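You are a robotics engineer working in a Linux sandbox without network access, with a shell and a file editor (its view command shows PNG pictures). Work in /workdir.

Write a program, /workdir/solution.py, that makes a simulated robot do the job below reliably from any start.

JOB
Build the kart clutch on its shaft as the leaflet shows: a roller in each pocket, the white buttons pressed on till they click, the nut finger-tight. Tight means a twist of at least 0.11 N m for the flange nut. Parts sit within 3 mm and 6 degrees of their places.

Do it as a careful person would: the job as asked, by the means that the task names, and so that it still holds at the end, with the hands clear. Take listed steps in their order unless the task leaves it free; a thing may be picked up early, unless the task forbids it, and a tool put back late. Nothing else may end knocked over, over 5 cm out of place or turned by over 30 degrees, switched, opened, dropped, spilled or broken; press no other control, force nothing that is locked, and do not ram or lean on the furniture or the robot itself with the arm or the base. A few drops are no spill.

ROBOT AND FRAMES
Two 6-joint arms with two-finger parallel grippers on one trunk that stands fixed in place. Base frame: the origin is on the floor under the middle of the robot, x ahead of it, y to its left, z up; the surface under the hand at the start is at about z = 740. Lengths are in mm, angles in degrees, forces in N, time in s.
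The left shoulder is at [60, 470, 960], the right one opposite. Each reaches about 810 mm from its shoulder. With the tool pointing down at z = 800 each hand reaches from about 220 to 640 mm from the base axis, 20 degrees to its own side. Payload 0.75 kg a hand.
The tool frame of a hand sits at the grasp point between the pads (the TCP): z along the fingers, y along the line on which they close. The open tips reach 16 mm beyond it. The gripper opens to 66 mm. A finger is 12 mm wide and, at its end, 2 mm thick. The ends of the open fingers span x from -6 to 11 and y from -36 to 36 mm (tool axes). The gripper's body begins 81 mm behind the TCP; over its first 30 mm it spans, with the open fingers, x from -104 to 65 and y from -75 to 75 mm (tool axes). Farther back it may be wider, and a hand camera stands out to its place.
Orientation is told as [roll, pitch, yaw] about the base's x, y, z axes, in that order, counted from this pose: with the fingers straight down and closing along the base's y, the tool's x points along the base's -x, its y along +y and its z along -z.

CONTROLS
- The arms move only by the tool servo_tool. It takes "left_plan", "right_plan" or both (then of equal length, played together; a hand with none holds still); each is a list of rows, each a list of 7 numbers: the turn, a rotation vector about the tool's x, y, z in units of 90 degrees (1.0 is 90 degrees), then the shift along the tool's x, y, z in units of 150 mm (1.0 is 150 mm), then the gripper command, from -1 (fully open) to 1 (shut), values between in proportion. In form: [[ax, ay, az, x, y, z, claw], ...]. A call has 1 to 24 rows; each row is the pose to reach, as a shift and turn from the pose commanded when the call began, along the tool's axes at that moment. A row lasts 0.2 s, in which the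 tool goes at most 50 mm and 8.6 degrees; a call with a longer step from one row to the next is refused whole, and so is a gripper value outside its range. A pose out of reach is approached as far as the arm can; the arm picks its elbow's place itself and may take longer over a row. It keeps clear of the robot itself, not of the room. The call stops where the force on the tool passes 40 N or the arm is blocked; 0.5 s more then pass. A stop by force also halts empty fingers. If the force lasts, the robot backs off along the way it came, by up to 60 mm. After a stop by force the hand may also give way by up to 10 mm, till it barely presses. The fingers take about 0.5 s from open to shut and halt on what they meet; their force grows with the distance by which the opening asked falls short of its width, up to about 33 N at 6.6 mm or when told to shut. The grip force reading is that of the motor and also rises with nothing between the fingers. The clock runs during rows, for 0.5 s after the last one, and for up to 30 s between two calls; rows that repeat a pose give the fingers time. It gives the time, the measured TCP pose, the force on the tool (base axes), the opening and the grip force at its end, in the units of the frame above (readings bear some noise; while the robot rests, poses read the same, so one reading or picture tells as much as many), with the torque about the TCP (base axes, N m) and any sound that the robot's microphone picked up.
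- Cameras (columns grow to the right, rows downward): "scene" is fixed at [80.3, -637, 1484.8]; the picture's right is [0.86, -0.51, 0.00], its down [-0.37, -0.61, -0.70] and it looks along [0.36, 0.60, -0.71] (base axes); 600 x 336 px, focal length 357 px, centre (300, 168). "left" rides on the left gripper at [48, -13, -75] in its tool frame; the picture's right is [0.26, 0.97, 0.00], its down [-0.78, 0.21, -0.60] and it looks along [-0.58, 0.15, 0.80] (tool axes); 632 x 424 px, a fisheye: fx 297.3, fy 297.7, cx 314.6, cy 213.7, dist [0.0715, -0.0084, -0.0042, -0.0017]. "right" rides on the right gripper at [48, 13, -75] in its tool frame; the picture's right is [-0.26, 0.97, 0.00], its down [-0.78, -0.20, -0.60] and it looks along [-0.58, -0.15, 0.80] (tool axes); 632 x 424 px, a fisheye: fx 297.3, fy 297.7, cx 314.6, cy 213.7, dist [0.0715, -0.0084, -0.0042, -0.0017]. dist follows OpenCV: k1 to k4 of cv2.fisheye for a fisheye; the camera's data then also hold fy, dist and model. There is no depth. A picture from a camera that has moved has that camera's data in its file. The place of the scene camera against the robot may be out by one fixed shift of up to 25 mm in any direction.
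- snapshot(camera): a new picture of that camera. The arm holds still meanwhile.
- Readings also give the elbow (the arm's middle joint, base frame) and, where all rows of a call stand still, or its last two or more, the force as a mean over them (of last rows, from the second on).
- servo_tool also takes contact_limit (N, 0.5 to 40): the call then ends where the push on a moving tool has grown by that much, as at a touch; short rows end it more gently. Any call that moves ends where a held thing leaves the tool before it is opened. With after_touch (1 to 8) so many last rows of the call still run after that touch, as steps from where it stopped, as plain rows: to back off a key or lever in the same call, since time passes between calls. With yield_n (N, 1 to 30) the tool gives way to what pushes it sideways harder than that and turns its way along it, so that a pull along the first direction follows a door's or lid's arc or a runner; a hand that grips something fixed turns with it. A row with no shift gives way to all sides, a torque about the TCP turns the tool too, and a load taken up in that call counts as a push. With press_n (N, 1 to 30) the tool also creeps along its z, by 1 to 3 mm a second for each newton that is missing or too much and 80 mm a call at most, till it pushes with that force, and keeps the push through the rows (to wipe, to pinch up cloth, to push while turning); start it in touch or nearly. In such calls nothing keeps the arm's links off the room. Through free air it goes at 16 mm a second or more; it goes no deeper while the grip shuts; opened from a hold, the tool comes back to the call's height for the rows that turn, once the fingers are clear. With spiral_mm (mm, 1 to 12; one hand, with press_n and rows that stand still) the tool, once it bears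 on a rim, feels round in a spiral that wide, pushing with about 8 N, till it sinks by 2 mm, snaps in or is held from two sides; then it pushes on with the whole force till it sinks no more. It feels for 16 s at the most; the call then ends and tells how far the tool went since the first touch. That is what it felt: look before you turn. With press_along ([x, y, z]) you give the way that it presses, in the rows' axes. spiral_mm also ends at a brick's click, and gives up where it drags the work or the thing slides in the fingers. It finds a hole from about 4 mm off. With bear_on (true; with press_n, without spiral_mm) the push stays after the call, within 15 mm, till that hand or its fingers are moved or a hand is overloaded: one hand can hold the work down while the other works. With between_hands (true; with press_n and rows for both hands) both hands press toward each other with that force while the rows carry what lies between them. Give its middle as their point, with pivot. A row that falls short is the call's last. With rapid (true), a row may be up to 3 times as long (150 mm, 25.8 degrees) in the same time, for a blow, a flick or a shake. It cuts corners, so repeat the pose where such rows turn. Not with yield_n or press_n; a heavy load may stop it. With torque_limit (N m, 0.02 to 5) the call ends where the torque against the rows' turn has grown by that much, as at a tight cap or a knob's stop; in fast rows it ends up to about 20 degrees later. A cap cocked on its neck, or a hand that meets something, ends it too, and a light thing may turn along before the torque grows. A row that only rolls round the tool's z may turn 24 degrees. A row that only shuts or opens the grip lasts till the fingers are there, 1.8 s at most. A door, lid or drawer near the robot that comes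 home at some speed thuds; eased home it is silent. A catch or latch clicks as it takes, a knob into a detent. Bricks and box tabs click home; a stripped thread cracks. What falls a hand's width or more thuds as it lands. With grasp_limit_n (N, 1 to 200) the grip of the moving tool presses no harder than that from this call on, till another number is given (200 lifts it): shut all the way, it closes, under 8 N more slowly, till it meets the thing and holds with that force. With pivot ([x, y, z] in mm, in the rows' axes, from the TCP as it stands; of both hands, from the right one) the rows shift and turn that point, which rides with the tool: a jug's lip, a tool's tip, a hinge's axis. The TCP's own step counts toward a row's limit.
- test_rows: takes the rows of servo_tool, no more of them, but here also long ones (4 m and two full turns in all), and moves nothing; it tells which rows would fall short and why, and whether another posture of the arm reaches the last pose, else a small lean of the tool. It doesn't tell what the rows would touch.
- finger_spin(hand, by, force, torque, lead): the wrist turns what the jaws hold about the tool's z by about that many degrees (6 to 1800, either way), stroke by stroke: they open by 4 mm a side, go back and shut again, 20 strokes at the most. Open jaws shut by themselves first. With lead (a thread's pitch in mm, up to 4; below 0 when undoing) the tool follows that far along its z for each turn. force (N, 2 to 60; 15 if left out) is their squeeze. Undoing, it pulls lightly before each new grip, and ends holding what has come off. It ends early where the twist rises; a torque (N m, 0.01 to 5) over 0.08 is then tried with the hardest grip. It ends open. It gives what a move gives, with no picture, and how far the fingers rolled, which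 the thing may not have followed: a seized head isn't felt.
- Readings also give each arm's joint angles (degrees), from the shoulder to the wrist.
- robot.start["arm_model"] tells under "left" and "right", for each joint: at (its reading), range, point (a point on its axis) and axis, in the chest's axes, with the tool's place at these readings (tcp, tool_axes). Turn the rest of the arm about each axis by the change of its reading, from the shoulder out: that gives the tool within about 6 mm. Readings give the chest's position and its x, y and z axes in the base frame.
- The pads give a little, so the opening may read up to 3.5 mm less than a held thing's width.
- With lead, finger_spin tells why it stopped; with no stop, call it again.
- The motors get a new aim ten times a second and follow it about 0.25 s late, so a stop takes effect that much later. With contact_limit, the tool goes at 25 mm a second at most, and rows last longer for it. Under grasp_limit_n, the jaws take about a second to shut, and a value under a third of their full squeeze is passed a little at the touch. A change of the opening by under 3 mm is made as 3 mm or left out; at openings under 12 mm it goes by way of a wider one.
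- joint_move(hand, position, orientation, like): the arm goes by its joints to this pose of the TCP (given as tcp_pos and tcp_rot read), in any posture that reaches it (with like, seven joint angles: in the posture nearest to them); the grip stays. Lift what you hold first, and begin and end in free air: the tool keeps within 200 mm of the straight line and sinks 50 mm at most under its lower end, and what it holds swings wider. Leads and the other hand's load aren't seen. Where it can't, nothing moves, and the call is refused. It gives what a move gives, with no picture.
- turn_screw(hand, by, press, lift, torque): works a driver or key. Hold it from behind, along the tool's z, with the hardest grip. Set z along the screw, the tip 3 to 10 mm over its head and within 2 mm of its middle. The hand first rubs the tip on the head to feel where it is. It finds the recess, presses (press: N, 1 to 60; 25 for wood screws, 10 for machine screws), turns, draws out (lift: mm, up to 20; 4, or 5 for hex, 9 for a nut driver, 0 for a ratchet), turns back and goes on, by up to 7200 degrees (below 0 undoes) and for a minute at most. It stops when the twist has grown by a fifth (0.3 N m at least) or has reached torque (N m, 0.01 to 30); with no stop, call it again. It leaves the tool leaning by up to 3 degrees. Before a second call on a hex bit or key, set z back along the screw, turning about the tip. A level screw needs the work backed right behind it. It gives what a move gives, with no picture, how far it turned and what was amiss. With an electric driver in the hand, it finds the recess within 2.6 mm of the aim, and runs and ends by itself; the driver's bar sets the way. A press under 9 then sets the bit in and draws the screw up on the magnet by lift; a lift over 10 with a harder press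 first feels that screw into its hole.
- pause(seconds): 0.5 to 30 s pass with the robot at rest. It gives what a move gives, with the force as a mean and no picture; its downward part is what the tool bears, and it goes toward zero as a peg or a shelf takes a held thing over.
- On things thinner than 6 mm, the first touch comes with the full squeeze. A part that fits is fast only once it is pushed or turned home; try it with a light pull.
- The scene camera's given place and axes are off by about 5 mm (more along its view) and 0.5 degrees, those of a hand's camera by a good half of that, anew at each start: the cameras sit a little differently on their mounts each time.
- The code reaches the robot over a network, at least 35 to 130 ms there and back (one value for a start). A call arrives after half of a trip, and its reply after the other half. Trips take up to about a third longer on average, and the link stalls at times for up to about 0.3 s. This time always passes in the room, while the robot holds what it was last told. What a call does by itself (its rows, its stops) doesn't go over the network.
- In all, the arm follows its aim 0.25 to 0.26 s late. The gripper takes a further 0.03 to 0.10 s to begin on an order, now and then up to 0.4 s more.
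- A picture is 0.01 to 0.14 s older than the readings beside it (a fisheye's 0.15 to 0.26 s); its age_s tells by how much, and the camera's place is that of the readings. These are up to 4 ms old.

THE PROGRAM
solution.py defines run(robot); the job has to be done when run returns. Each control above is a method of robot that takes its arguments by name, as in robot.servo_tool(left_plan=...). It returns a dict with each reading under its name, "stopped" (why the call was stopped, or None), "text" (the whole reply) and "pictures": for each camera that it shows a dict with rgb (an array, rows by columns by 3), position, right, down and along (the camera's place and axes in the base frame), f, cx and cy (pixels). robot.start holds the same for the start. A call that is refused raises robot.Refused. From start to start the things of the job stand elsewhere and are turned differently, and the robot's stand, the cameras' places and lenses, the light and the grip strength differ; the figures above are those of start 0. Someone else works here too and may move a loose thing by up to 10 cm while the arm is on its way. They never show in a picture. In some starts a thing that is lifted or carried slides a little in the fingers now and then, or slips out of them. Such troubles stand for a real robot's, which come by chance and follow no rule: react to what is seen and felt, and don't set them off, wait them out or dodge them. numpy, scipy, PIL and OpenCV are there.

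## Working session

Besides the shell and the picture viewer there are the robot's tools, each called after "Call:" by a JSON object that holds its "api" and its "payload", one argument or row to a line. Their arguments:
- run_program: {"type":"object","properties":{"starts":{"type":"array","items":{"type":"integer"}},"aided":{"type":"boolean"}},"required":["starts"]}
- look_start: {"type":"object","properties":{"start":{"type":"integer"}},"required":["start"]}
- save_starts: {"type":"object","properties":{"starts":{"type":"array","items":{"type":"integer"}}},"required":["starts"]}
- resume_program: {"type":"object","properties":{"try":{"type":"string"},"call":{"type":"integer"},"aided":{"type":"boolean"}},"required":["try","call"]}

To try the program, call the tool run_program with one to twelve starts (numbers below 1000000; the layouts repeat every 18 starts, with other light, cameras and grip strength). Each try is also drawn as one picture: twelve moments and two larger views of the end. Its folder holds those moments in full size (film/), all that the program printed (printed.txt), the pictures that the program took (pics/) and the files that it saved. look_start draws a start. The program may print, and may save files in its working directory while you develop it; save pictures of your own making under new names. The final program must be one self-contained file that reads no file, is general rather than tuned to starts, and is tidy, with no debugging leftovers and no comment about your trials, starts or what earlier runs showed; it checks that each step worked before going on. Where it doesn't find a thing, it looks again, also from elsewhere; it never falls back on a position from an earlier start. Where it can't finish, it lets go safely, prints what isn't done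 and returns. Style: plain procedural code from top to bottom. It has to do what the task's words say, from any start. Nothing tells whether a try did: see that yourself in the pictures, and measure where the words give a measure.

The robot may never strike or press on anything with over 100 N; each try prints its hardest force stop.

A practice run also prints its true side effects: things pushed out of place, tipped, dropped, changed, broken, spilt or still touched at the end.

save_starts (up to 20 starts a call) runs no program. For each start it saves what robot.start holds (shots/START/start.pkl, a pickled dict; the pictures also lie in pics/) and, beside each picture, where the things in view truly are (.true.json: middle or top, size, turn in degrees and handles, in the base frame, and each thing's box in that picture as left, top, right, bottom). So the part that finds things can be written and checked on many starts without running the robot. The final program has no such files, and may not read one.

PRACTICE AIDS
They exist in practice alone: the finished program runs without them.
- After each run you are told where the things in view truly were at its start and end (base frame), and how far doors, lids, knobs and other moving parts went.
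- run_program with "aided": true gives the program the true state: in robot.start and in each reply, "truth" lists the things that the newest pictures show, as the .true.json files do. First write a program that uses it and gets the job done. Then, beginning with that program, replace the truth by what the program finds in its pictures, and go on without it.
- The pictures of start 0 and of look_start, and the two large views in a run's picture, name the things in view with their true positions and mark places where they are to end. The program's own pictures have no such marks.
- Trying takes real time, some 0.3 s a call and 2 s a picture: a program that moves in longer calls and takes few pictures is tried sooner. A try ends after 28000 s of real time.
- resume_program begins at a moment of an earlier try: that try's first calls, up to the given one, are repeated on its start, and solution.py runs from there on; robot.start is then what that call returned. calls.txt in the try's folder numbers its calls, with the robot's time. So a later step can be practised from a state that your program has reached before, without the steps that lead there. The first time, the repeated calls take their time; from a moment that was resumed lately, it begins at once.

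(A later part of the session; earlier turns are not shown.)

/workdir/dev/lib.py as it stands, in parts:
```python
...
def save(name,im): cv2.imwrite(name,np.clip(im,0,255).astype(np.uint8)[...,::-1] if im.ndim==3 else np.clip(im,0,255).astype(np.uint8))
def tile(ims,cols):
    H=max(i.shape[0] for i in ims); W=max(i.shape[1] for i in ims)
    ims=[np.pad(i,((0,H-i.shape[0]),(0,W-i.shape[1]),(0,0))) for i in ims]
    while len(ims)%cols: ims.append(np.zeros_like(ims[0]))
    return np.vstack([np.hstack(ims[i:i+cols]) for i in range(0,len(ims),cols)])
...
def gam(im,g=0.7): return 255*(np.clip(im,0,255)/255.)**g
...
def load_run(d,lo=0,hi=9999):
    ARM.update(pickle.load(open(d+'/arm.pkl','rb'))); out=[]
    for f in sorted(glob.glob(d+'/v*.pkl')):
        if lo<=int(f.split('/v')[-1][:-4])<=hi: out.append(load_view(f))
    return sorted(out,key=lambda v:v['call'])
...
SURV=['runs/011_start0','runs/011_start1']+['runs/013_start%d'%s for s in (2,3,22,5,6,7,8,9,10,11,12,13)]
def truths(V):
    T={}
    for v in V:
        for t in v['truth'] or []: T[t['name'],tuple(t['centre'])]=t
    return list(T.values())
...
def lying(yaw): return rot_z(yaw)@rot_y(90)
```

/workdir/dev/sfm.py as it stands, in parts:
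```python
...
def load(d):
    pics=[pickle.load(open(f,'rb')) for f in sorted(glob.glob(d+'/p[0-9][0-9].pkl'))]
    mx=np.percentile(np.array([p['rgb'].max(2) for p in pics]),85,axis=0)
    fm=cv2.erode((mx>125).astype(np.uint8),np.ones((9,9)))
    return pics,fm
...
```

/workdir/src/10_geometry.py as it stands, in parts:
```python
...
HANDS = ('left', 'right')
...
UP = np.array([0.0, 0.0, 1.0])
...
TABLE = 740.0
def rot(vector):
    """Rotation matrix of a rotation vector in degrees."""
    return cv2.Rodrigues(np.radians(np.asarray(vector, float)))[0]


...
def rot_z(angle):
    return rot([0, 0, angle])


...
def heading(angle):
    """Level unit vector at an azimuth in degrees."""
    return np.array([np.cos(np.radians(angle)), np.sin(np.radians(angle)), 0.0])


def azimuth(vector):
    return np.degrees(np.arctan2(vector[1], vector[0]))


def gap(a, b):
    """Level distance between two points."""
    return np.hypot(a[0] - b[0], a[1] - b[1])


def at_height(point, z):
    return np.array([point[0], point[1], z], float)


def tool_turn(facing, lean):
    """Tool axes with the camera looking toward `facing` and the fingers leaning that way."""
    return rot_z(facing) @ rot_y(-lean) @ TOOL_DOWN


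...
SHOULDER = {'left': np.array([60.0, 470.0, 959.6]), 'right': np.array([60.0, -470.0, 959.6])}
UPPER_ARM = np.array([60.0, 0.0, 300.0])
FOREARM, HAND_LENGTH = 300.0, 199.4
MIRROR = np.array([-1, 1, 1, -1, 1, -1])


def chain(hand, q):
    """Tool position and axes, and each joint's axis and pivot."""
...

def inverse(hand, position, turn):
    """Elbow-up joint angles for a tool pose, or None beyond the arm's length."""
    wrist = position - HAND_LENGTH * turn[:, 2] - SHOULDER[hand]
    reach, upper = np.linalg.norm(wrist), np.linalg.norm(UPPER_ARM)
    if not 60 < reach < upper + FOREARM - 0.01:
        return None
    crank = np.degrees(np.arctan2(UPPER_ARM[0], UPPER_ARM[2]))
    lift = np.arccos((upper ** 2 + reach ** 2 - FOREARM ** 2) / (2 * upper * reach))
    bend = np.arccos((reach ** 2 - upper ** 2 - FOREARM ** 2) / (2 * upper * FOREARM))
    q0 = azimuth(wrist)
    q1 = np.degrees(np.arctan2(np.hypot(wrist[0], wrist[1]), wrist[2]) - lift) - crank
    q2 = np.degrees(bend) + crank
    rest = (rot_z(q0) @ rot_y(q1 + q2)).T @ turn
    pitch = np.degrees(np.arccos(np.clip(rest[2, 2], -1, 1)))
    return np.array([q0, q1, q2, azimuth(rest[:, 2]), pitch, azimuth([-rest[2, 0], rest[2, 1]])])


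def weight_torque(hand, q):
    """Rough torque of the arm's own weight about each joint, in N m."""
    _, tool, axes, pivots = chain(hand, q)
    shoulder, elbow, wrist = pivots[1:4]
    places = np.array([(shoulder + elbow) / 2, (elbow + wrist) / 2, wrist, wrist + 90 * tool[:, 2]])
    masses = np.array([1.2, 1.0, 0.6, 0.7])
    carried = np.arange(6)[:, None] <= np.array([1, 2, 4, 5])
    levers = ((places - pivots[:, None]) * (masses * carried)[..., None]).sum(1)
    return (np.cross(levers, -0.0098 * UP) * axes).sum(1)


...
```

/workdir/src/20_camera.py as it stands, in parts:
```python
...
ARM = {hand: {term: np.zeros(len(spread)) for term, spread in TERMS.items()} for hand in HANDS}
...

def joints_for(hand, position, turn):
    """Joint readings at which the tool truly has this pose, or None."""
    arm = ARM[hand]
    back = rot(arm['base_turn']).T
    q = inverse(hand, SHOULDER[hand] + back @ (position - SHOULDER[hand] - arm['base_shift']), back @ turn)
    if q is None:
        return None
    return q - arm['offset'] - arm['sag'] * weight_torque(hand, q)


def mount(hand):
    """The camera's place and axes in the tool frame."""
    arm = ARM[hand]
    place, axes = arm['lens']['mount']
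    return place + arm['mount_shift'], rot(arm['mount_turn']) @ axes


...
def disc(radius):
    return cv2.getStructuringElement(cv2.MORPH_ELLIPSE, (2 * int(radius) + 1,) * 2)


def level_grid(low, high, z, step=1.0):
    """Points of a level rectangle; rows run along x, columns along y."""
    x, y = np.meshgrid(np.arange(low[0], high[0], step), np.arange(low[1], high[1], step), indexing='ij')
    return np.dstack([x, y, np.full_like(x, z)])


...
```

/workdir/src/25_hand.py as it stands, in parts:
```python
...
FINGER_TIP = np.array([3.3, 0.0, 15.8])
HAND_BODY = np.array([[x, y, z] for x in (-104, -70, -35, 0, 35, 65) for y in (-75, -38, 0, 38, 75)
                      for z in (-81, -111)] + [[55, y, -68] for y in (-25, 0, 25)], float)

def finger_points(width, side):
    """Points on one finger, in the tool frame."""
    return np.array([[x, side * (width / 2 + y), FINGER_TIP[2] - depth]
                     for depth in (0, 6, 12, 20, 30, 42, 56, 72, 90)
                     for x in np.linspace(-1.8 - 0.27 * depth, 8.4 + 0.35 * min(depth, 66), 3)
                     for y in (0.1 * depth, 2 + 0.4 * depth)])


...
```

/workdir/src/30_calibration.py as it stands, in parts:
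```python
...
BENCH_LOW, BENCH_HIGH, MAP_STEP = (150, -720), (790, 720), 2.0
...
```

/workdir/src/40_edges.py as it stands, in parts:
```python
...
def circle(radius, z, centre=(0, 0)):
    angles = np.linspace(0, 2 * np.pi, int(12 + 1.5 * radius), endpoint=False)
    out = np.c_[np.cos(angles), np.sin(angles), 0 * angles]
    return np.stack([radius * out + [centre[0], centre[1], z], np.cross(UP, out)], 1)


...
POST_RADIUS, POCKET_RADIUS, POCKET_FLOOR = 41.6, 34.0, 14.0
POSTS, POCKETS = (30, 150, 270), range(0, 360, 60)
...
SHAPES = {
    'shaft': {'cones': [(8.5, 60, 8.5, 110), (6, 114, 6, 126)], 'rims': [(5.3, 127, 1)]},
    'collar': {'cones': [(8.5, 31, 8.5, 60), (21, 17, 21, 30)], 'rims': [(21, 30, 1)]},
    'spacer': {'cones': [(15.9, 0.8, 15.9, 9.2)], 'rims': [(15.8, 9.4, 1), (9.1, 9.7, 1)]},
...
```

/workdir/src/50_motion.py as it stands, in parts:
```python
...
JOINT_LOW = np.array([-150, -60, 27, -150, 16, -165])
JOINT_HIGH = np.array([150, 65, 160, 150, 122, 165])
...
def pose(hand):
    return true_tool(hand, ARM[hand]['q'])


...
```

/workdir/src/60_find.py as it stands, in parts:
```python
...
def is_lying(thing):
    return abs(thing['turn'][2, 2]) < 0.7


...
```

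View /workdir/start0/pics/000_scene.png

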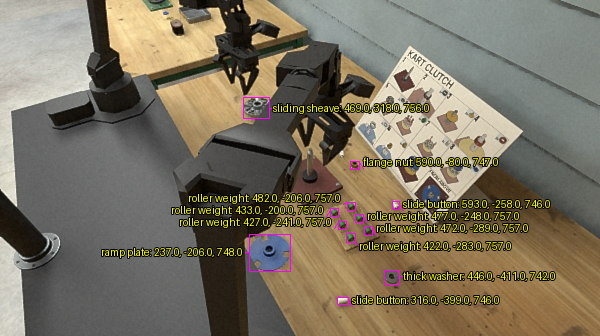

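```bash
cd /workdir && cat dev/tfind.py; ls runs/010_start0 runs/011_start0 | head -80; python3 - <<'E'
import sys; sys.path.insert(0,'dev')
exec(open('dev/lib.py').read())
V=load_run('runs/011_start0')
for t in truths(V): print(t)
E
```

```text
exec(open('/workdir/dev/lib.py').read())
NAME={'shaft spacer':'spacer','idler bushing':'idler','roller weight':'roller','thick washer':'washer','slide button':'button','flange nut':'nut'}
for d in (sys.argv[1:] or SURV):
    V=load_run(d)[:16]; T=truths(V); THINGS.clear(); t=time.time()
    for h in HANDS: ARM[h].pop('wood',None)
    ok=find_parts(V); t=time.time()-t
    A=[];B=[];rows=[]
    for th in THINGS:
        c=[x for x in T if NAME.get(x['name'],x['name'])==th['kind']]
        x=min(c,key=lambda x:gap(x['centre'],th['position'])); rows.append((th,x))
        if gap(x['centre'],th['position'])<25: A.append(complex(*th['position'][:2])); B.append(complex(*x['centre'][:2]))
    A=np.array(A);B=np.array(B); r=np.sum((B-B.mean())*np.conj(A-A.mean())); r/=abs(r); f=lambda p:(complex(*p[:2])-A.mean())*r+B.mean()
    bad=[]
    for th,x in rows:
        e=abs(f(th['position'])-complex(*x['centre'][:2])); k=th['kind']
        dy={'button':lambda:wrap(azimuth(th['turn'][:,2])-x['yaw'],180),'roller':lambda:wrap(azimuth(th['turn'][:,2])-x['yaw']-90,180),'ramp plate':lambda:wrap(azimuth(th['turn'][:,0])-x['yaw'],120),'sliding sheave':lambda:wrap(azimuth(th['turn'][:,0])-x['yaw'],120),'nut':lambda:wrap(azimuth(th['turn'][:,0])-x['yaw'],60)}.get(k,lambda:0)()
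        if e>2.5 or abs(dy)>10 or th['score']<0.2: bad.append('%s %.1f/%d s%.2f'%(k[:7],e,dy,th['score']))
    a=f(WORK['axis']); print(d[-7:],ok,len(THINGS),'%.0fs'%t,'shaft %.0f %.0f L%.0f R%.0f'%(a.real,a.imag,abs(a-(60+470j)),abs(a-(60-470j))),'leaf',int(WORK['leaflet'].sum()),bad)
    pickle.dump((WORK,THINGS),open(d+'/world.pkl','wb'))
runs/010_start0:
btn0.pkl
btn1.pkl
btn2.pkl
btn3.pkl
btn4.pkl
calls.txt
f_left0.pkl
f_left14.pkl
f_left32.pkl
f_left48.pkl
f_left66.pkl
f_right0.pkl
f_right14.pkl
f_right32.pkl
f_right48.pkl
f_right66.pkl
film
film.png
fixed0.pkl
fixed1.pkl
idler0.pkl
idler1.pkl
log.pkl
nut0.pkl
nut1.pkl
pics
printed.txt
ramp0.pkl
ramp1.pkl
roll0.pkl
roll1.pkl
s_left0.pkl
s_left1.pkl
s_left2.pkl
s_left3.pkl
s_left4.pkl
s_left5.pkl
s_left6.pkl
s_left7.pkl
s_right0.pkl
s_right1.pkl
s_right2.pkl
s_right3.pkl
s_right4.pkl
s_right5.pkl
s_right6.pkl
s_right7.pkl
shaft0.pkl
shaft1.pkl
shaft2.pkl
shaft3.pkl
slide0.pkl
slide1.pkl
slide2.pkl
slide3.pkl
slide4.pkl
slide5.pkl
slide6.pkl
solution.py
spacer0.pkl
spacer1.pkl
wash0.pkl
wash1.pkl

runs/011_start0:
arm.pkl
calls.txt
film
film.png
log.pkl
map.pkl
pics
printed.txt
solution.py
v008.pkl
v011.pkl
v015.pkl
v018.pkl
v021.pkl
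{'name': 'shaft spacer', 'centre': [565.0, 206.0, 745.0], 'size': [32.0, 32.0, 10.0], 'yaw': 155.0, 'tilt': 0, 'foot_top_z': [740.0, 750.0]}
{'name': 'fixed sheave', 'centre': [253.0, -58.0, 769.0], 'size': [104.0, 104.0, 58.0], 'yaw': -47.0, 'tilt': 0, 'foot_top_z': [740.0, 798.0]}
{'name': 'idler bushing', 'centre': [452.0, 67.0, 747.0], 'size': [34.0, 34.0, 14.0], 'yaw': -117.0, 'tilt': 0, 'foot_top_z': [740.0, 754.0]}
{'name': 'sliding sheave', 'centre': [469.0, 318.0, 756.0], 'size': [104.0, 104.0, 32.0], 'yaw': -55.0, 'tilt': 0, 'foot_top_z': [740.0, 772.0]}
{'name': 'roller weight', 'centre': [433.0, -200.0, 757.0], 'size': [18.0, 18.0, 13.0], 'yaw': -7.0, 'tilt': 90, 'foot_top_z': [747.0, 766.0]}
{'name': 'roller weight', 'centre': [427.0, -241.0, 757.0], 'size': [18.0, 18.0, 13.0], 'yaw': -7.0, 'tilt': 90, 'foot_top_z': [747.0, 766.0]}
{'name': 'roller weight', 'centre': [422.0, -283.0, 757.0], 'size': [18.0, 18.0, 13.0], 'yaw': -7.0, 'tilt': 90, 'foot_top_z': [747.0, 766.0]}
{'name': 'roller weight', 'centre': [482.0, -206.0, 757.0], 'size': [18.0, 18.0, 13.0], 'yaw': -7.0, 'tilt': 90, 'foot_top_z': [747.0, 766.0]}
{'name': 'roller weight', 'centre': [477.0, -248.0, 757.0], 'size': [18.0, 18.0, 13.0], 'yaw': -7.0, 'tilt': 90, 'foot_top_z': [747.0, 766.0]}
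{'name': 'roller weight', 'centre': [472.0, -289.0, 757.0], 'size': [18.0, 18.0, 13.0], 'yaw': -7.0, 'tilt': 90, 'foot_top_z': [747.0, 766.0]}
{'name': 'ramp plate', 'centre': [237.0, -206.0, 748.0], 'size': [100.0, 99.0, 16.0], 'yaw': 169.0, 'tilt': 0, 'foot_top_z': [740.0, 756.0]}
{'name': 'thick washer', 'centre': [446.0, -411.0, 742.0], 'size': [32.0, 32.0, 5.0], 'yaw': 103.0, 'tilt': 0, 'foot_top_z': [740.0, 745.0]}
{'name': 'slide button', 'centre': [593.0, -258.0, 746.0], 'size': [13.0, 13.0, 21.0], 'yaw': 70.0, 'tilt': 90, 'foot_top_z': [740.0, 753.0]}
{'name': 'slide button', 'centre': [585.0, -22.0, 746.0], 'size': [13.0, 13.0, 21.0], 'yaw': 57.0, 'tilt': 90, 'foot_top_z': [740.0, 753.0]}
{'name': 'slide button', 'centre': [316.0, -399.0, 746.0], 'size': [13.0, 13.0, 21.0], 'yaw': -26.0, 'tilt': 90, 'foot_top_z': [740.0, 753.0]}
{'name': 'flange nut', 'centre': [590.0, -80.0, 747.0], 'size': [25.0, 25.0, 14.0], 'yaw': -24.0, 'tilt': 0, 'foot_top_z': [740.0, 754.0]}
{'name': 'roller rest', 'centre': [453.0, -245.0, 746.0], 'size': [130.0, 100.0, 12.0], 'yaw': -97.0, 'tilt': 0, 'foot_top_z': [740.0, 752.0]}
```

```bash
cd /workdir && python3 - <<'E'
exec(open('dev/lib.py').read())
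ims=[]
for n in ['shaft1','fixed0','slide1','ramp0','roll0','btn1','nut0','wash0','f_right32']:
    p=pickle.load(open('runs/010_start0/%s.pkl'%n,'rb')); ims.append(cv2.resize(gam(p['rgb']).astype(np.uint8),None,fx=0.8,fy=0.8,interpolation=cv2.INTER_AREA))
save('/tmp/a.png',tile(ims,3))
E
```

```text
(no output)
```

View /tmp/a.png

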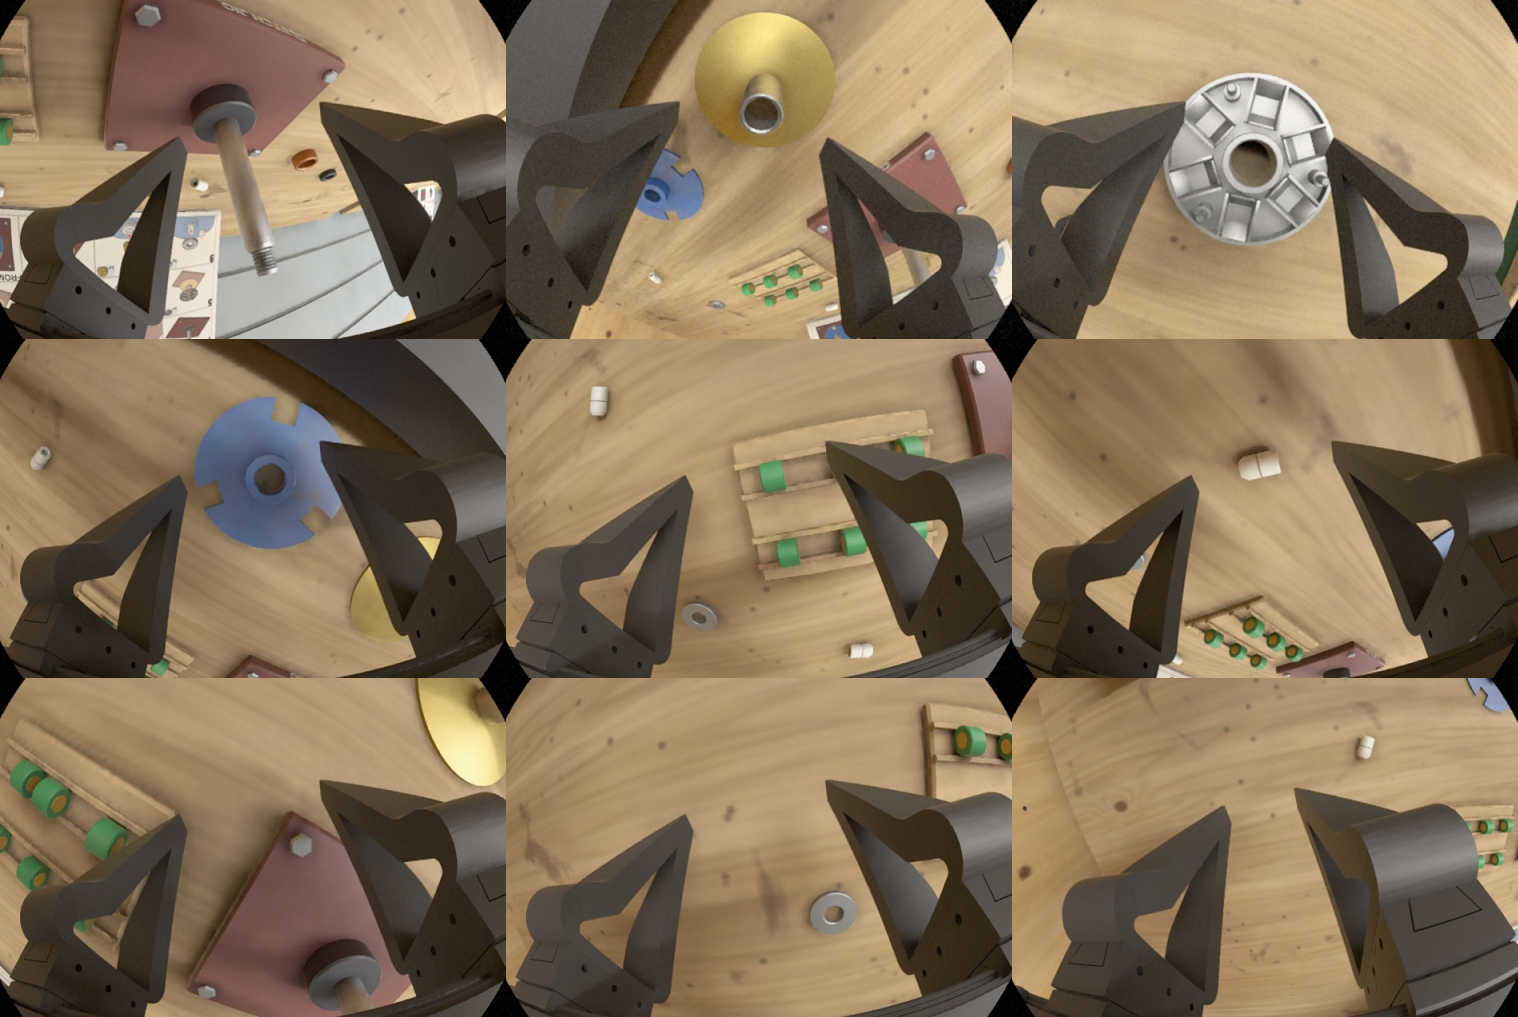

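```bash
cd /workdir && python3 - <<'E'
import re
p='src/10_geometry.py'; s=open(p).read()
a=s.index('def inverse('); b=s.index('def weight_torque')
s=s[:a]+'''def inverse(hand, positions, turns):
    """Elbow-up joint angles for one or many tool poses; beyond the arm's length the elbow is straight."""
    wrist = positions - HAND_LENGTH * turns[..., 2] - SHOULDER[hand]
    upper, crank = np.linalg.norm(UPPER_ARM), np.arctan2(UPPER_ARM[0], UPPER_ARM[2])
    reach = np.clip(np.linalg.norm(wrist, axis=-1), 60, upper + FOREARM - 0.01)
    lift = np.arccos((upper ** 2 + reach ** 2 - FOREARM ** 2) / (2 * upper * reach))
    q0 = np.arctan2(wrist[..., 1], wrist[..., 0])
    q1 = np.arctan2(np.hypot(wrist[..., 0], wrist[..., 1]), wrist[..., 2]) - lift - crank
    q2 = np.arccos((reach ** 2 - upper ** 2 - FOREARM ** 2) / (2 * upper * FOREARM)) + crank
    rest = Rotation.from_euler('ZY', np.stack([q0, q1 + q2], -1)).inv().as_matrix() @ turns
    return np.degrees(np.stack([q0, q1, q2, np.arctan2(rest[..., 1, 2], rest[..., 0, 2]),
                                np.arccos(np.clip(rest[..., 2, 2], -1, 1)),
                                np.arctan2(rest[..., 2, 1], -rest[..., 2, 0])], -1))


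'''+s[b:]
s=s.replace('''def weight_torque(hand, q):
    """Rough torque of the arm's own weight about each joint, in N m."""
    _, tool, axes, pivots = chain(hand, q)
    shoulder, elbow, wrist = pivots[1:4]
    places = np.array([(shoulder + elbow) / 2, (elbow + wrist) / 2, wrist, wrist + 90 * tool[:, 2]])
    masses = np.array([1.2, 1.0, 0.6, 0.7])
    carried = np.arange(6)[:, None] <= np.array([1, 2, 4, 5])
''','''def weight_torque(hand, q):
    """Rough torque of the arm's weight and its load about each joint, in N m."""
    tip, tool, axes, pivots = chain(hand, q)
    shoulder, elbow, wrist = pivots[1:4]
    places = np.array([(shoulder + elbow) / 2, (elbow + wrist) / 2, wrist, wrist + 90 * tool[:, 2],
                       tip + 10 * tool[:, 2]])
    masses = np.array([1.2, 1.0, 0.6, 0.7, LOAD[hand]])
    carried = np.arange(6)[:, None] <= np.array([1, 2, 4, 5, 5])
''').replace('''MIRROR = np.array([-1, 1, 1, -1, 1, -1])
''','''MIRROR = np.array([-1, 1, 1, -1, 1, -1])
LOAD = {'left': 0.0, 'right': 0.0}
''')
open(p,'w').write(s)
p='src/20_camera.py'; s=open(p).read()
a=s.index('def joints_for('); b=s.index('def mount(')
s=s[:a]+'''def rough_joints(hand, positions, turns):
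    """Joint readings for one or many true tool poses, leaving out the sag."""
    arm = ARM[hand]
    base = rot(arm['base_turn'])
    positions = SHOULDER[hand] + (positions - SHOULDER[hand] - arm['base_shift']) @ base
    return inverse(hand, positions, base.T @ turns) - arm['offset']


def joints_for(hand, position, turn):
    """Joint readings at which the tool truly has this pose."""
    q = rough_joints(hand, position, turn)
    return q - ARM[hand]['sag'] * weight_torque(hand, q)


'''+s[b:]
open(p,'w').write(s)
p='src/40_edges.py'; s=open(p).read()
s=s.replace("""'shaft': {'cones': [(8.5, 60, 8.5, 110), (6, 114, 6, 126)], 'rims': [(5.3, 127, 1)]},""","""'shaft': {'cones': [(8.5, 99, 8.5, 109.5), (6, 114, 6, 125)], 'rims': [(5, 126, 1)]},""")
s=s.replace("""'collar': {'cones': [(8.5, 31, 8.5, 60), (21, 17, 21, 30)], 'rims': [(21, 30, 1)]},""","""'collar': {'cones': [(8.5, 31, 8.5, 60), (22, 16.5, 22, 28.5)], 'rims': [(21.5, 29.3, 1)]},""")
open(p,'w').write(s)
E
cat > src/65_plan.py <<'E'
# ---------------------------------------------------------------- room for the hand

# Parts as stacks of discs: (radius, top).
DISCS = {'fixed sheave': [(52, 6), (30, 12), (12, 58)], 'sliding sheave': [(52, 20), (16.5, 32)],
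         'ramp plate': [(50, 4), (15, 16)], 'roller': [(9, 9)], 'button': [(6.5, 10.5)]}
SHAFT_TOP = 126.0


def raise_disc(heights, centre, radius, top):
    mask = np.zeros(heights.shape, np.uint8)
    cell = (np.asarray(centre[:2]) - BENCH_LOW) / MAP_STEP * 8
    cv2.circle(mask, (int(cell[1]), int(cell[0])), int(radius / MAP_STEP * 8), 1, -1, shift=3)
    np.maximum(heights, np.float32(top) * mask, out=heights)


def map_ground():
    """Heights of what stays put: bench, robot, leaflet, jig, shaft and the rollers' rest."""
    grid = level_grid(BENCH_LOW, BENCH_HIGH, TABLE, MAP_STEP)
    depth = cv2.distanceTransform(WORK['leaflet'], cv2.DIST_L2, 3) * MAP_STEP
    heights = np.minimum(TABLE + (10 + 2 * depth) * (depth > 0), TABLE + 270).astype(np.float32)
    heights[(np.abs(grid - WORK['axis'])[..., :2] <= JIG_SIZE / 2).all(2)] = TABLE + 22
    heights[grid[..., 0] < 175] = TABLE + 95
    sides = grid[WORK['free'], 1]
    heights[(grid[..., 1] < sides.min() - 50) | (grid[..., 1] > sides.max() + 50)] = TABLE + 200
    raise_disc(heights, WORK['axis'], 22, TABLE + 30)
    raise_disc(heights, WORK['axis'], 8.5, TABLE + 112)
    raise_disc(heights, WORK['axis'], 6, TABLE + SHAFT_TOP)
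    WORK['ground'] = heights


def post_places(sheave, z):
    return [sheave['position'] + sheave['turn'] @ (POST_RADIUS * heading(angle) + z * UP) for angle in POSTS]


def height_maps(without=None):
    """How high things stand over the bench: closely for the fingers, widely for the rest of the hand."""
    heights = WORK['ground'].copy()
    for thing in THINGS:
        kind, position = thing['kind'], thing['position']
        if 'rest' in thing:
            raise_disc(heights, thing['rest'], 44, TABLE + 12)
        if thing is without:
            continue
        for radius, top in DISCS.get(kind, [KINDS[kind][1:3]]):
            raise_disc(heights, position, radius + 4 * (kind == 'button' and is_lying(thing)), position[2] + top)
        for post in post_places(thing, 33.5) if kind == 'sliding sheave' else []:
            raise_disc(heights, post, 2.5, post[2])
    return heights, cv2.dilate(heights, disc(7))


def room_under(heights, points):
    """The least height of each set of points over a height map."""
    cells = np.clip(((points[..., :2] - BENCH_LOW) / MAP_STEP + 0.5).astype(int), 0, np.array(heights.shape) - 1)
    return (points[..., 2] - heights[cells[..., 0], cells[..., 1]]).min(-1)


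def both_fingers(width):
    return np.vstack([finger_points(width, side) for side in (-1, 1)])


def strain(q):
    """How near joint vectors come to the joints' ends; infinite beyond them."""
    margins = np.minimum(q - JOINT_LOW, JOINT_HIGH - q) / [30, 20, 30, 30, 20, 30]
    return np.where(margins.min(-1) > 0, (np.maximum(1 - margins, 0) ** 2).sum(-1), np.inf)


def pose_costs(hand, positions, turns, width, rise, maps):
    """How awkward tool poses are, entered from `rise` above; infinite where they can't be taken."""
    costs = 2 * strain(rough_joints(hand, positions, turns))
    costs += 2 * strain(rough_joints(hand, positions + rise * UP, turns))
    costs += (1 + turns[:, 2, 2]) * 2
    for points, heights, least, ample in ((HAND_BODY, maps[1], 6, 25), (both_fingers(width), maps[0], -1.5, -1.4)):
        able = np.isfinite(costs)
        room = room_under(heights, positions[able, None] + points @ turns[able].transpose(0, 2, 1))
        costs[able] += np.where(room > least, np.maximum((ample - room) / (ample - least), 0) ** 2, np.inf)
    return costs


# ---------------------------------------------------------------- choosing grips
# A grip is the tool's place and axes in the part's own axes, with the width of the part between the pads.

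# width between the pads, and how high over the part's foot the finger tips end
UPRIGHT_GRIP = {'spacer': (32, 2), 'fixed sheave': (24, 34), 'idler': (34, 3), 'sliding sheave': (33, 23.5),
                'ramp plate': (29.5, 5.5), 'washer': (32, 0), 'nut': (18, 4.5), 'roller': (18, -3), 'button': (13, -3)}
LEANS = (-35, -25, -10, 0, 10, 20, 30, 38, 45, 50)
SLACK = 7.0


def grip_at(thing, point, facing, lean, width, final=True):
    """The grip whose fingers' lowest corner is level with a point and whose pads close over it."""
    turn = tool_turn(facing, lean)
    aside = 5.1 * np.clip(lean / 55, -1, 1)
    lift = (5.1 - abs(aside)) * abs(np.sin(np.radians(lean)))
    position = point + lift * UP - turn @ (FINGER_TIP + [aside, 0, 0])
    return {'place': (position - thing['position']) @ thing['turn'], 'turn': thing['turn'].T @ turn,
            'width': width, 'final': final}


def grips_for(thing):
    """The grips on a part as it lies; only `final` ones serve to fit it."""
    kind, middle, axis = thing['kind'], thing['position'], thing['turn'][:, 2]
    if not is_lying(thing):
        width, height = UPRIGHT_GRIP[kind]
        facings = azimuth(thing['turn'][:, 0]) + (np.arange(30, 390, 60) if kind == 'nut' else np.arange(0, 360, 15))
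        return [grip_at(thing, middle + height * UP, facing, lean, width) for facing in facings for lean in LEANS]
    ways = [(azimuth(axis) + turn, lean) for turn in (0, 180) for lean in LEANS]
    if kind == 'roller':
        return [grip_at(thing, middle - 1.5 * UP, facing + 90, lean, 13) for facing, lean in ways]
    grips = [grip_at(thing, middle + 3 * axis - 5 * UP, facing, lean, 13) for facing, lean in ways]
    for off, width in ((-25, 13), (25, 13), (70, 21), (90, 21), (110, 21)):
        grips += [grip_at(thing, middle - 5 * UP, facing + off, lean, width, False) for facing, lean in ways]
    return grips


def tool_for(grip, position, turn):
    """The tool's pose when a part in this grip has that pose."""
    return position + turn @ grip['place'], turn @ grip['turn']


def grip_costs(grips, poses, rise, maps):
    """Costs by hand, pose of the part and grip."""
    positions, turns = (np.array(values) for values in zip(*poses))
    places = positions[:, None] + np.array([grip['place'] for grip in grips]) @ turns.transpose(0, 2, 1)
    tools = turns[:, None] @ np.array([grip['turn'] for grip in grips])
    width = max(grip['width'] for grip in grips if grip['final']) + SLACK
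    return np.array([pose_costs(hand, places.reshape(-1, 3), tools.reshape(-1, 3, 3), width, rise, maps)
                     for hand in HANDS]).reshape(2, len(poses), len(grips))


def seat_costs(thing, grips, seats, maps):
    rise = 25 if thing['kind'] in ('roller', 'button') else TABLE + SHAFT_TOP + 12 - seats[0][0][2]
    return grip_costs(grips, seats, rise, maps) + [0 if grip['final'] else np.inf for grip in grips]


def resting(thing, place=(0, 0), yaw=0):
    """The part as it would rest on the bench at a place."""
    height = {'roller': 9, 'button': 6.5}.get(thing['kind'], 0)
    return dict(thing, position=at_height(place, TABLE + height), turn=lying(yaw) if height else rot_z(yaw))


def free_places(thing, maps):
    """Places of the bench with room to put a part down and take it again."""
    bare = (maps[0] <= TABLE) & WORK['free']
    room = cv2.distanceTransform(bare.astype(np.uint8), cv2.DIST_L2, 3) * MAP_STEP
    places = level_grid(BENCH_LOW, BENCH_HIGH, TABLE, MAP_STEP)[::20, ::20]
    wanted = max(KINDS[thing['kind']][1] + 18, 42)
    return places[(room[::20, ::20] > wanted) & (places[..., 0] > 250) & (places[..., 0] < 560)
                  & (np.abs(places[..., 1]) < 380)]


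def cheapest(costs):
    return np.unravel_index(costs.argmin(), costs.shape)


def plan_move(thing, seats, detours=True):
    """The cheapest way to bring a part to one of its seats: directly, or first to a handier place."""
    maps, grips = height_maps(thing), grips_for(thing)
    take = grip_costs(grips, [(thing['position'], thing['turn'])], 35, maps)
    take += [0 if grip['final'] else 0.5 for grip in grips]
    costs, goals, direct = take + seat_costs(thing, grips, seats, maps), seats, True
    places = free_places(thing, maps) if detours and costs.min() > 3 else []
    if len(places):
        yaws = range(0, 360, 30) if thing['kind'] in ('roller', 'button', 'ramp plate', 'nut') else [0]
        stops = [resting(thing, place, yaw) for place in places for yaw in yaws]
        stops = [(stop['position'], stop['turn']) for stop in stops]
        again = [grip for grip in grips_for(resting(thing)) if grip['final']]
        onward = grip_costs(again, stops, 35, maps) + seat_costs(thing, again, seats, maps).min(1, keepdims=True)
        first = take + grip_costs(grips, stops, 35, maps) if len(yaws) > 1 else take + spun_costs(grips, stops, maps)
        total = 0.5 * first + onward.min((0, 2))[:, None] + 1.5
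        if total.min() < costs.min():
            costs, goals, direct = total, stops, False
    hand, goal, grip = cheapest(costs)
    return {'cost': costs.min(), 'hand': HANDS[hand], 'grip': grips[grip], 'goal': goals[goal], 'direct': direct}
E
python3 - <<'E'
p='/workdir/src/65_plan.py'; s=open(p).read()
s=s.replace("""        yaws = range(0, 360, 30) if thing['kind'] in ('roller', 'button', 'ramp plate', 'nut') else [0]
        stops = [resting(thing, place, yaw) for place in places for yaw in yaws]
""","""        stops = [resting(thing, place, yaw) for place in places for yaw in range(0, 360, 30 if is_lying(thing) else 90)]
""").replace("""        first = take + grip_costs(grips, stops, 35, maps) if len(yaws) > 1 else take + spun_costs(grips, stops, maps)
        total = 0.5 * first +""","""        total = 0.5 * (take + grip_costs(grips, stops, 35, maps)) +""")
open(p,'w').write(s)
p='/workdir/src/25_hand.py'; s=open(p).read()
a=s.index('HAND_BODY'); b=s.index('def finger_points')
s=s[:a]+'''HAND_BODY = np.array([[x, y, -81] for x in np.linspace(-104, 65, 7) for y in np.linspace(-75, 75, 6)]
                     + [[x, y, -111] for x in (-104, -20, 65) for y in (-75, 0, 75)]
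                     + [[55, y, -68] for y in (-25, 0, 25)]
                     + [[x, y, -200] for x in (-45, 45) for y in (-45, 45)], float)


'''+s[b:]
open(p,'w').write(s)
E
cat > dev/tplan.py <<'E'
exec(open('/workdir/dev/lib.py').read())
SEAT={'spacer':30,'fixed sheave':40,'idler':52,'sliding sheave':66,'ramp plate':98,'washer':114,'nut':119}
def desc(R):
    lean=np.degrees(np.arcsin(np.clip(-R[2,0],-1,1))); return '%d/%d'%(azimuth(R[:,1])-90,lean)
def seats_for(kind):
    A=WORK['axis']
    if kind in SEAT:
        if kind=='ramp plate': return [(A+SEAT[kind]*UP,SH['turn']@rot_z(a)) for a in (0,120,240)]
        return [(A+SEAT[kind]*UP,rot_z(a)) for a in range(0,360,15)]
    done=[t['position'] for t in THINGS if t['fitted'] and t['kind']==kind]
    if kind=='roller':
        S=[(SH['position']+SH['turn']@(34*heading(a)+23*UP),SH['turn']@lying(a+f)@rot_z(r)) for a in POCKETS for f in (90,-90) for r in range(0,360,10)]
    else: S=[(p,rot_z(a)) for p in post_places(SH,34) for a in range(0,360,15)]
    return [s for s in S if all(gap(s[0],d)>10 for d in done)]
for d in (sys.argv[1:] or SURV):
    ARM.update(pickle.load(open(d+'/arm.pkl','rb'))); W,T=pickle.load(open(d+'/world.pkl','rb')); WORK.update(W); THINGS[:]=T; map_ground(); t0=time.time()
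    for t in THINGS:
        if t['kind']=='roller': t['rest']=t['position']
    SH=[t for t in THINGS if t['kind']=='sliding sheave'][0]; out=[]
    for kind in ['spacer','fixed sheave','idler','sliding sheave']+['roller']*6+['button']*3+['ramp plate','washer','nut']:
        t=[t for t in THINGS if t['kind']==kind and not t['fitted']][0]; o=kind[:3]+':'
        for k in range(3):
            p=plan_move(t,seats_for(kind),kind!='roller'); 
            o+='%s%.1f'%(p['hand'][0].upper(),p['cost']); 
            if '-v' in os.environ.get('V','') if 'os' in globals() else 0: pass
            t['position'],t['turn']=p['goal']
            if p['direct']: o+='(%s)'%desc(t['turn']@p['grip']['turn']).split('/')[1]; break
            o+='>'
        t['fitted']=True; out.append(o)
    print(d[-7:],'%.0fs'%(time.time()-t0),*out)
E
python3 dev/tplan.py
```

```text
_start0 5s spa:L1.4(38) fix:R0.1(-10) idl:L1.1(38) sli:L0.9(38) rol:R0.0(0) rol:R0.0(0) rol:R0.1(19) rol:R0.1(19) rol:R0.2(0) rol:R0.3(-10) but:Linf(55) but:R2.9>R1.2(-52) but:R2.8>R1.2(-52) ram:R0.2(9) was:R0.1(10) nut:R3.1(37)
_start1 8s spa:R0.7(29) fix:L1.9>R0.0(0) idl:R0.0(0) sli:L1.5>R0.0(0) rol:R0.6(0) rol:R0.0(0) rol:R0.0(0) rol:R0.2(0) rol:R0.0(10) rol:R0.0(10) but:R1.2(-52) but:R2.4(79) but:Linf(54) ram:R0.1(-10) was:Linf(-35) nut:R0.7(20)
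_start2 5s spa:R0.9(29) fix:R1.7(38) idl:L3.0(38) sli:L1.7(45) rol:R0.0(0) rol:R0.0(0) rol:R0.0(0) rol:R0.0(0) rol:R0.0(0) rol:R0.0(10) but:Linf(55) but:R1.4(-70) but:R3.1>R1.2(-45) ram:R0.2(-10) was:Linf(-35) nut:R0.1(0)
_start3 5s spa:R1.2(29) fix:L1.7>R0.1(10) idl:R2.7(38) sli:L2.0>R0.1(10) rol:R0.0(0) rol:R0.1(10) rol:R0.0(-10) rol:R0.1(19) rol:R0.2(-20) rol:R0.3(-19) but:Linf(54) but:R3.0(55) but:R1.4(65) ram:R0.1(10) was:R0.1(10) nut:L2.4>R0.1(10)
start22 5s spa:L1.2(29) fix:R0.1(10) idl:L0.8(29) sli:L0.7(29) rol:R0.0(0) rol:R0.0(0) rol:R0.1(-10) rol:R0.1(-19) rol:R0.1(19) rol:R0.3(-20) but:R2.7>R1.2(-45) but:R2.7>R1.2(-45) but:R2.7>R1.2(-45) ram:R0.1(-10) was:R0.1(-10) nut:Linf(-34)
_start5 5s spa:R0.9(29) fix:R0.3(20) idl:R2.3(29) sli:L1.5>R0.0(0) rol:R0.0(0) rol:R0.0(0) rol:R0.0(0) rol:R0.0(0) rol:R0.0(0) rol:R0.0(0) but:R3.0>R1.2(-52) but:R1.4(-60) but:R1.7(-70) ram:R0.0(0) was:R0.0(0) nut:Linf(-35)
_start6 3s spa:L0.7(29) fix:L0.1(10) idl:L0.2(10) sli:L0.1(10) rol:R0.1(19) rol:R0.3(-29) rol:R0.8(-39) rol:R1.2(-39) rol:Linf(-34) rol:Linf(-34) but:R2.8>R1.2(-45) but:R1.4(64) but:R2.9>L1.3(-60) ram:R0.5(29) was:R0.6(29) nut:R1.8(29)
_start7 5s spa:L1.1(29) fix:L0.8(29) idl:Linf(-35) sli:L0.7(29) rol:R0.0(0) rol:R0.0(0) rol:R0.1(19) rol:R0.2(-20) rol:R0.2(-10) rol:R0.4(-19) but:R3.6>R1.2(-52) but:R1.3(65) but:R3.2>R1.2(55) ram:R0.1(-9) was:R0.4(-25) nut:R0.1(10)
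_start8 4s spa:L2.8(38) fix:L1.9(38) idl:R1.6(29) sli:L1.8(38) rol:R0.2(9) rol:R0.0(10) rol:R0.3(-29) rol:R0.3(30) rol:Linf(-35) rol:Linf(-35) but:R1.2(-52) but:R4.2>R1.2(-45) but:R2.8>R1.3(-40) ram:R0.2(20) was:R0.2(20) nut:R0.4(-25)
_start9 8s spa:R0.7(29) fix:L1.7>R0.1(10) idl:R1.1(29) sli:L1.6>R0.1(10) rol:R0.0(0) rol:R0.0(0) rol:R0.1(19) rol:R0.1(19) rol:R0.3(-10) rol:R0.5(-19) but:Linf(55) but:R2.7>R1.2(-45) but:Linf(55) ram:R0.3(20) was:R2.4(-35) nut:R0.1(10)
start10 8s spa:R0.7(29) fix:L1.7>R0.1(10) idl:L1.6>R0.1(10) sli:L1.6>R0.1(10) rol:R0.0(0) rol:R0.0(0) rol:R0.1(-19) rol:R0.1(19) rol:R0.2(-10) rol:R0.4(-19) but:R2.9>R1.2(-45) but:R1.2(-52) but:R1.2(-52) ram:R0.1(10) was:Linf(-35) nut:Linf(-35)
start11 9s spa:R0.9(29) fix:L2.1>R0.5(29) idl:L2.5>R0.6(29) sli:L2.7(44) rol:R0.4(14) rol:R0.8(34) rol:R0.9(-40) rol:R3.6(-45) rol:R7.7(-39) rol:Linf(-34) but:R2.7>R1.2(-45) but:Linf(54) but:R2.7>R1.2(-45) ram:R0.5(29) was:R0.5(29) nut:R1.0(29)
start12 3s spa:L0.7(29) fix:L0.1(10) idl:L0.1(10) sli:L0.1(9) rol:R0.8(34) rol:R5.5(49) rol:Linf(-35) rol:L3.3(-5) rol:L2.2(8) rol:Linf(-34) but:Linf(55) but:R2.8>L1.3(-60) but:R2.2(-60) ram:R2.8(45) was:R2.0(45) nut:L1.4(29)
start13 4s spa:L1.0(29) fix:L0.0(0) idl:L0.1(-10) sli:L0.0(0) rol:L1.0(-4) rol:R1.2(34) rol:Linf(-34) rol:L2.7(5) rol:L2.6(-5) rol:Linf(-35) but:R2.2(-70) but:L3.5>L1.2(-45) but:R2.8>L1.3(-60) ram:R1.6>L0.0(0) was:R2.9(45) nut:Linf(-35)
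```

```bash
cd /workdir && ls src
cat > dev/tplan2.py <<'E'
exec(open('/workdir/dev/lib.py').read())
ims=[]
for d in SURV:
    ARM.update(pickle.load(open(d+'/arm.pkl','rb'))); W,T=pickle.load(open(d+'/world.pkl','rb')); WORK.update(W); THINGS[:]=T; map_ground()
    for t in THINGS:
        if t['kind']=='roller': t['rest']=t['position']
    im=cv2.applyColorMap(np.clip((height_maps()[0]-740)**0.5*16,0,255).astype(np.uint8),cv2.COLORMAP_JET)[...,::-1].copy()
    for t in THINGS:
        g=grips_for(t); maps=height_maps(t); c=grip_costs(g,[(t['position'],t['turn'])],35,maps)
        if c.min()>3:
            flat=(np.full_like(maps[0],740),)*2
            c2=grip_costs(g,[(t['position'],t['turn'])],35,flat); c3=grip_costs(g,[(t['position'],t['turn'])],35,(maps[0],flat[1]))
            near=min((gap(t['position'],o['position'])-KINDS[o['kind']][1],o['kind']) for o in THINGS if o is not t)
            print(d[-7:],t['kind'],t['position'][:2].round(),[int(gap(t['position'],SHOULDER[h])) for h in HANDS],'%.1f flat %.1f fingers only %.1f'%(c.min(),c2.min(),c3.min()),'near %.0f %s'%near)
            cv2.circle(im,tuple(((t['position'][:2]-BENCH_LOW)/2)[::-1].astype(int).tolist()),14,(255,255,255),2)
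    im=np.ascontiguousarray(im[::-1,::-1]); cv2.putText(im,d[-7:],(5,30),0,1,(255,255,255),2); ims.append(cv2.resize(im,None,fx=0.6,fy=0.6,interpolation=cv2.INTER_AREA))
save('/tmp/a.png',tile(ims,3))
E
python3 dev/tplan2.py
```

```text
10_geometry.py
20_camera.py
25_hand.py
30_calibration.py
40_edges.py
50_motion.py
55_survey.py
60_find.py
65_plan.py
_start0 button [585. -30.] [725, 685] 4.0 flat 3.6 fingers only 3.6 near 48 nut
_start1 washer [661. -97.] [826, 706] 6.1 flat 5.1 fingers only 5.1 near 65 button
_start1 button [ 596. -129.] [803, 635] inf flat 1.0 fingers only 1.0 near 56 washer
_start2 idler [489. -11.] [644, 628] 3.9 flat 0.8 fingers only 1.0 near 70 fixed sheave
_start2 button [519. -87.] [721, 597] inf flat 0.3 fingers only inf near 50 washer
_start3 button [634. -69.] [787, 699] inf flat 3.9 fingers only 3.9 near 150 fixed sheave
_start7 idler [582. -14.] [712, 693] 4.0 flat 3.6 fingers only 3.6 near 193 roller
_start9 button [ 617. -110.] [804, 663] inf flat 1.9 fingers only 1.9 near 45 button
_start9 button [604. -60.] [759, 681] inf flat 2.9 fingers only 2.9 near 45 button
start10 nut [592. -20.] [722, 696] inf flat 4.2 fingers only 4.2 near 92 fixed sheave
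start11 button [624. -40.] [760, 709] inf flat 6.1 fingers only inf near 154 fixed sheave
start12 button [600.   9.] [710, 721] inf flat 6.4 fingers only 6.4 near 122 roller
```

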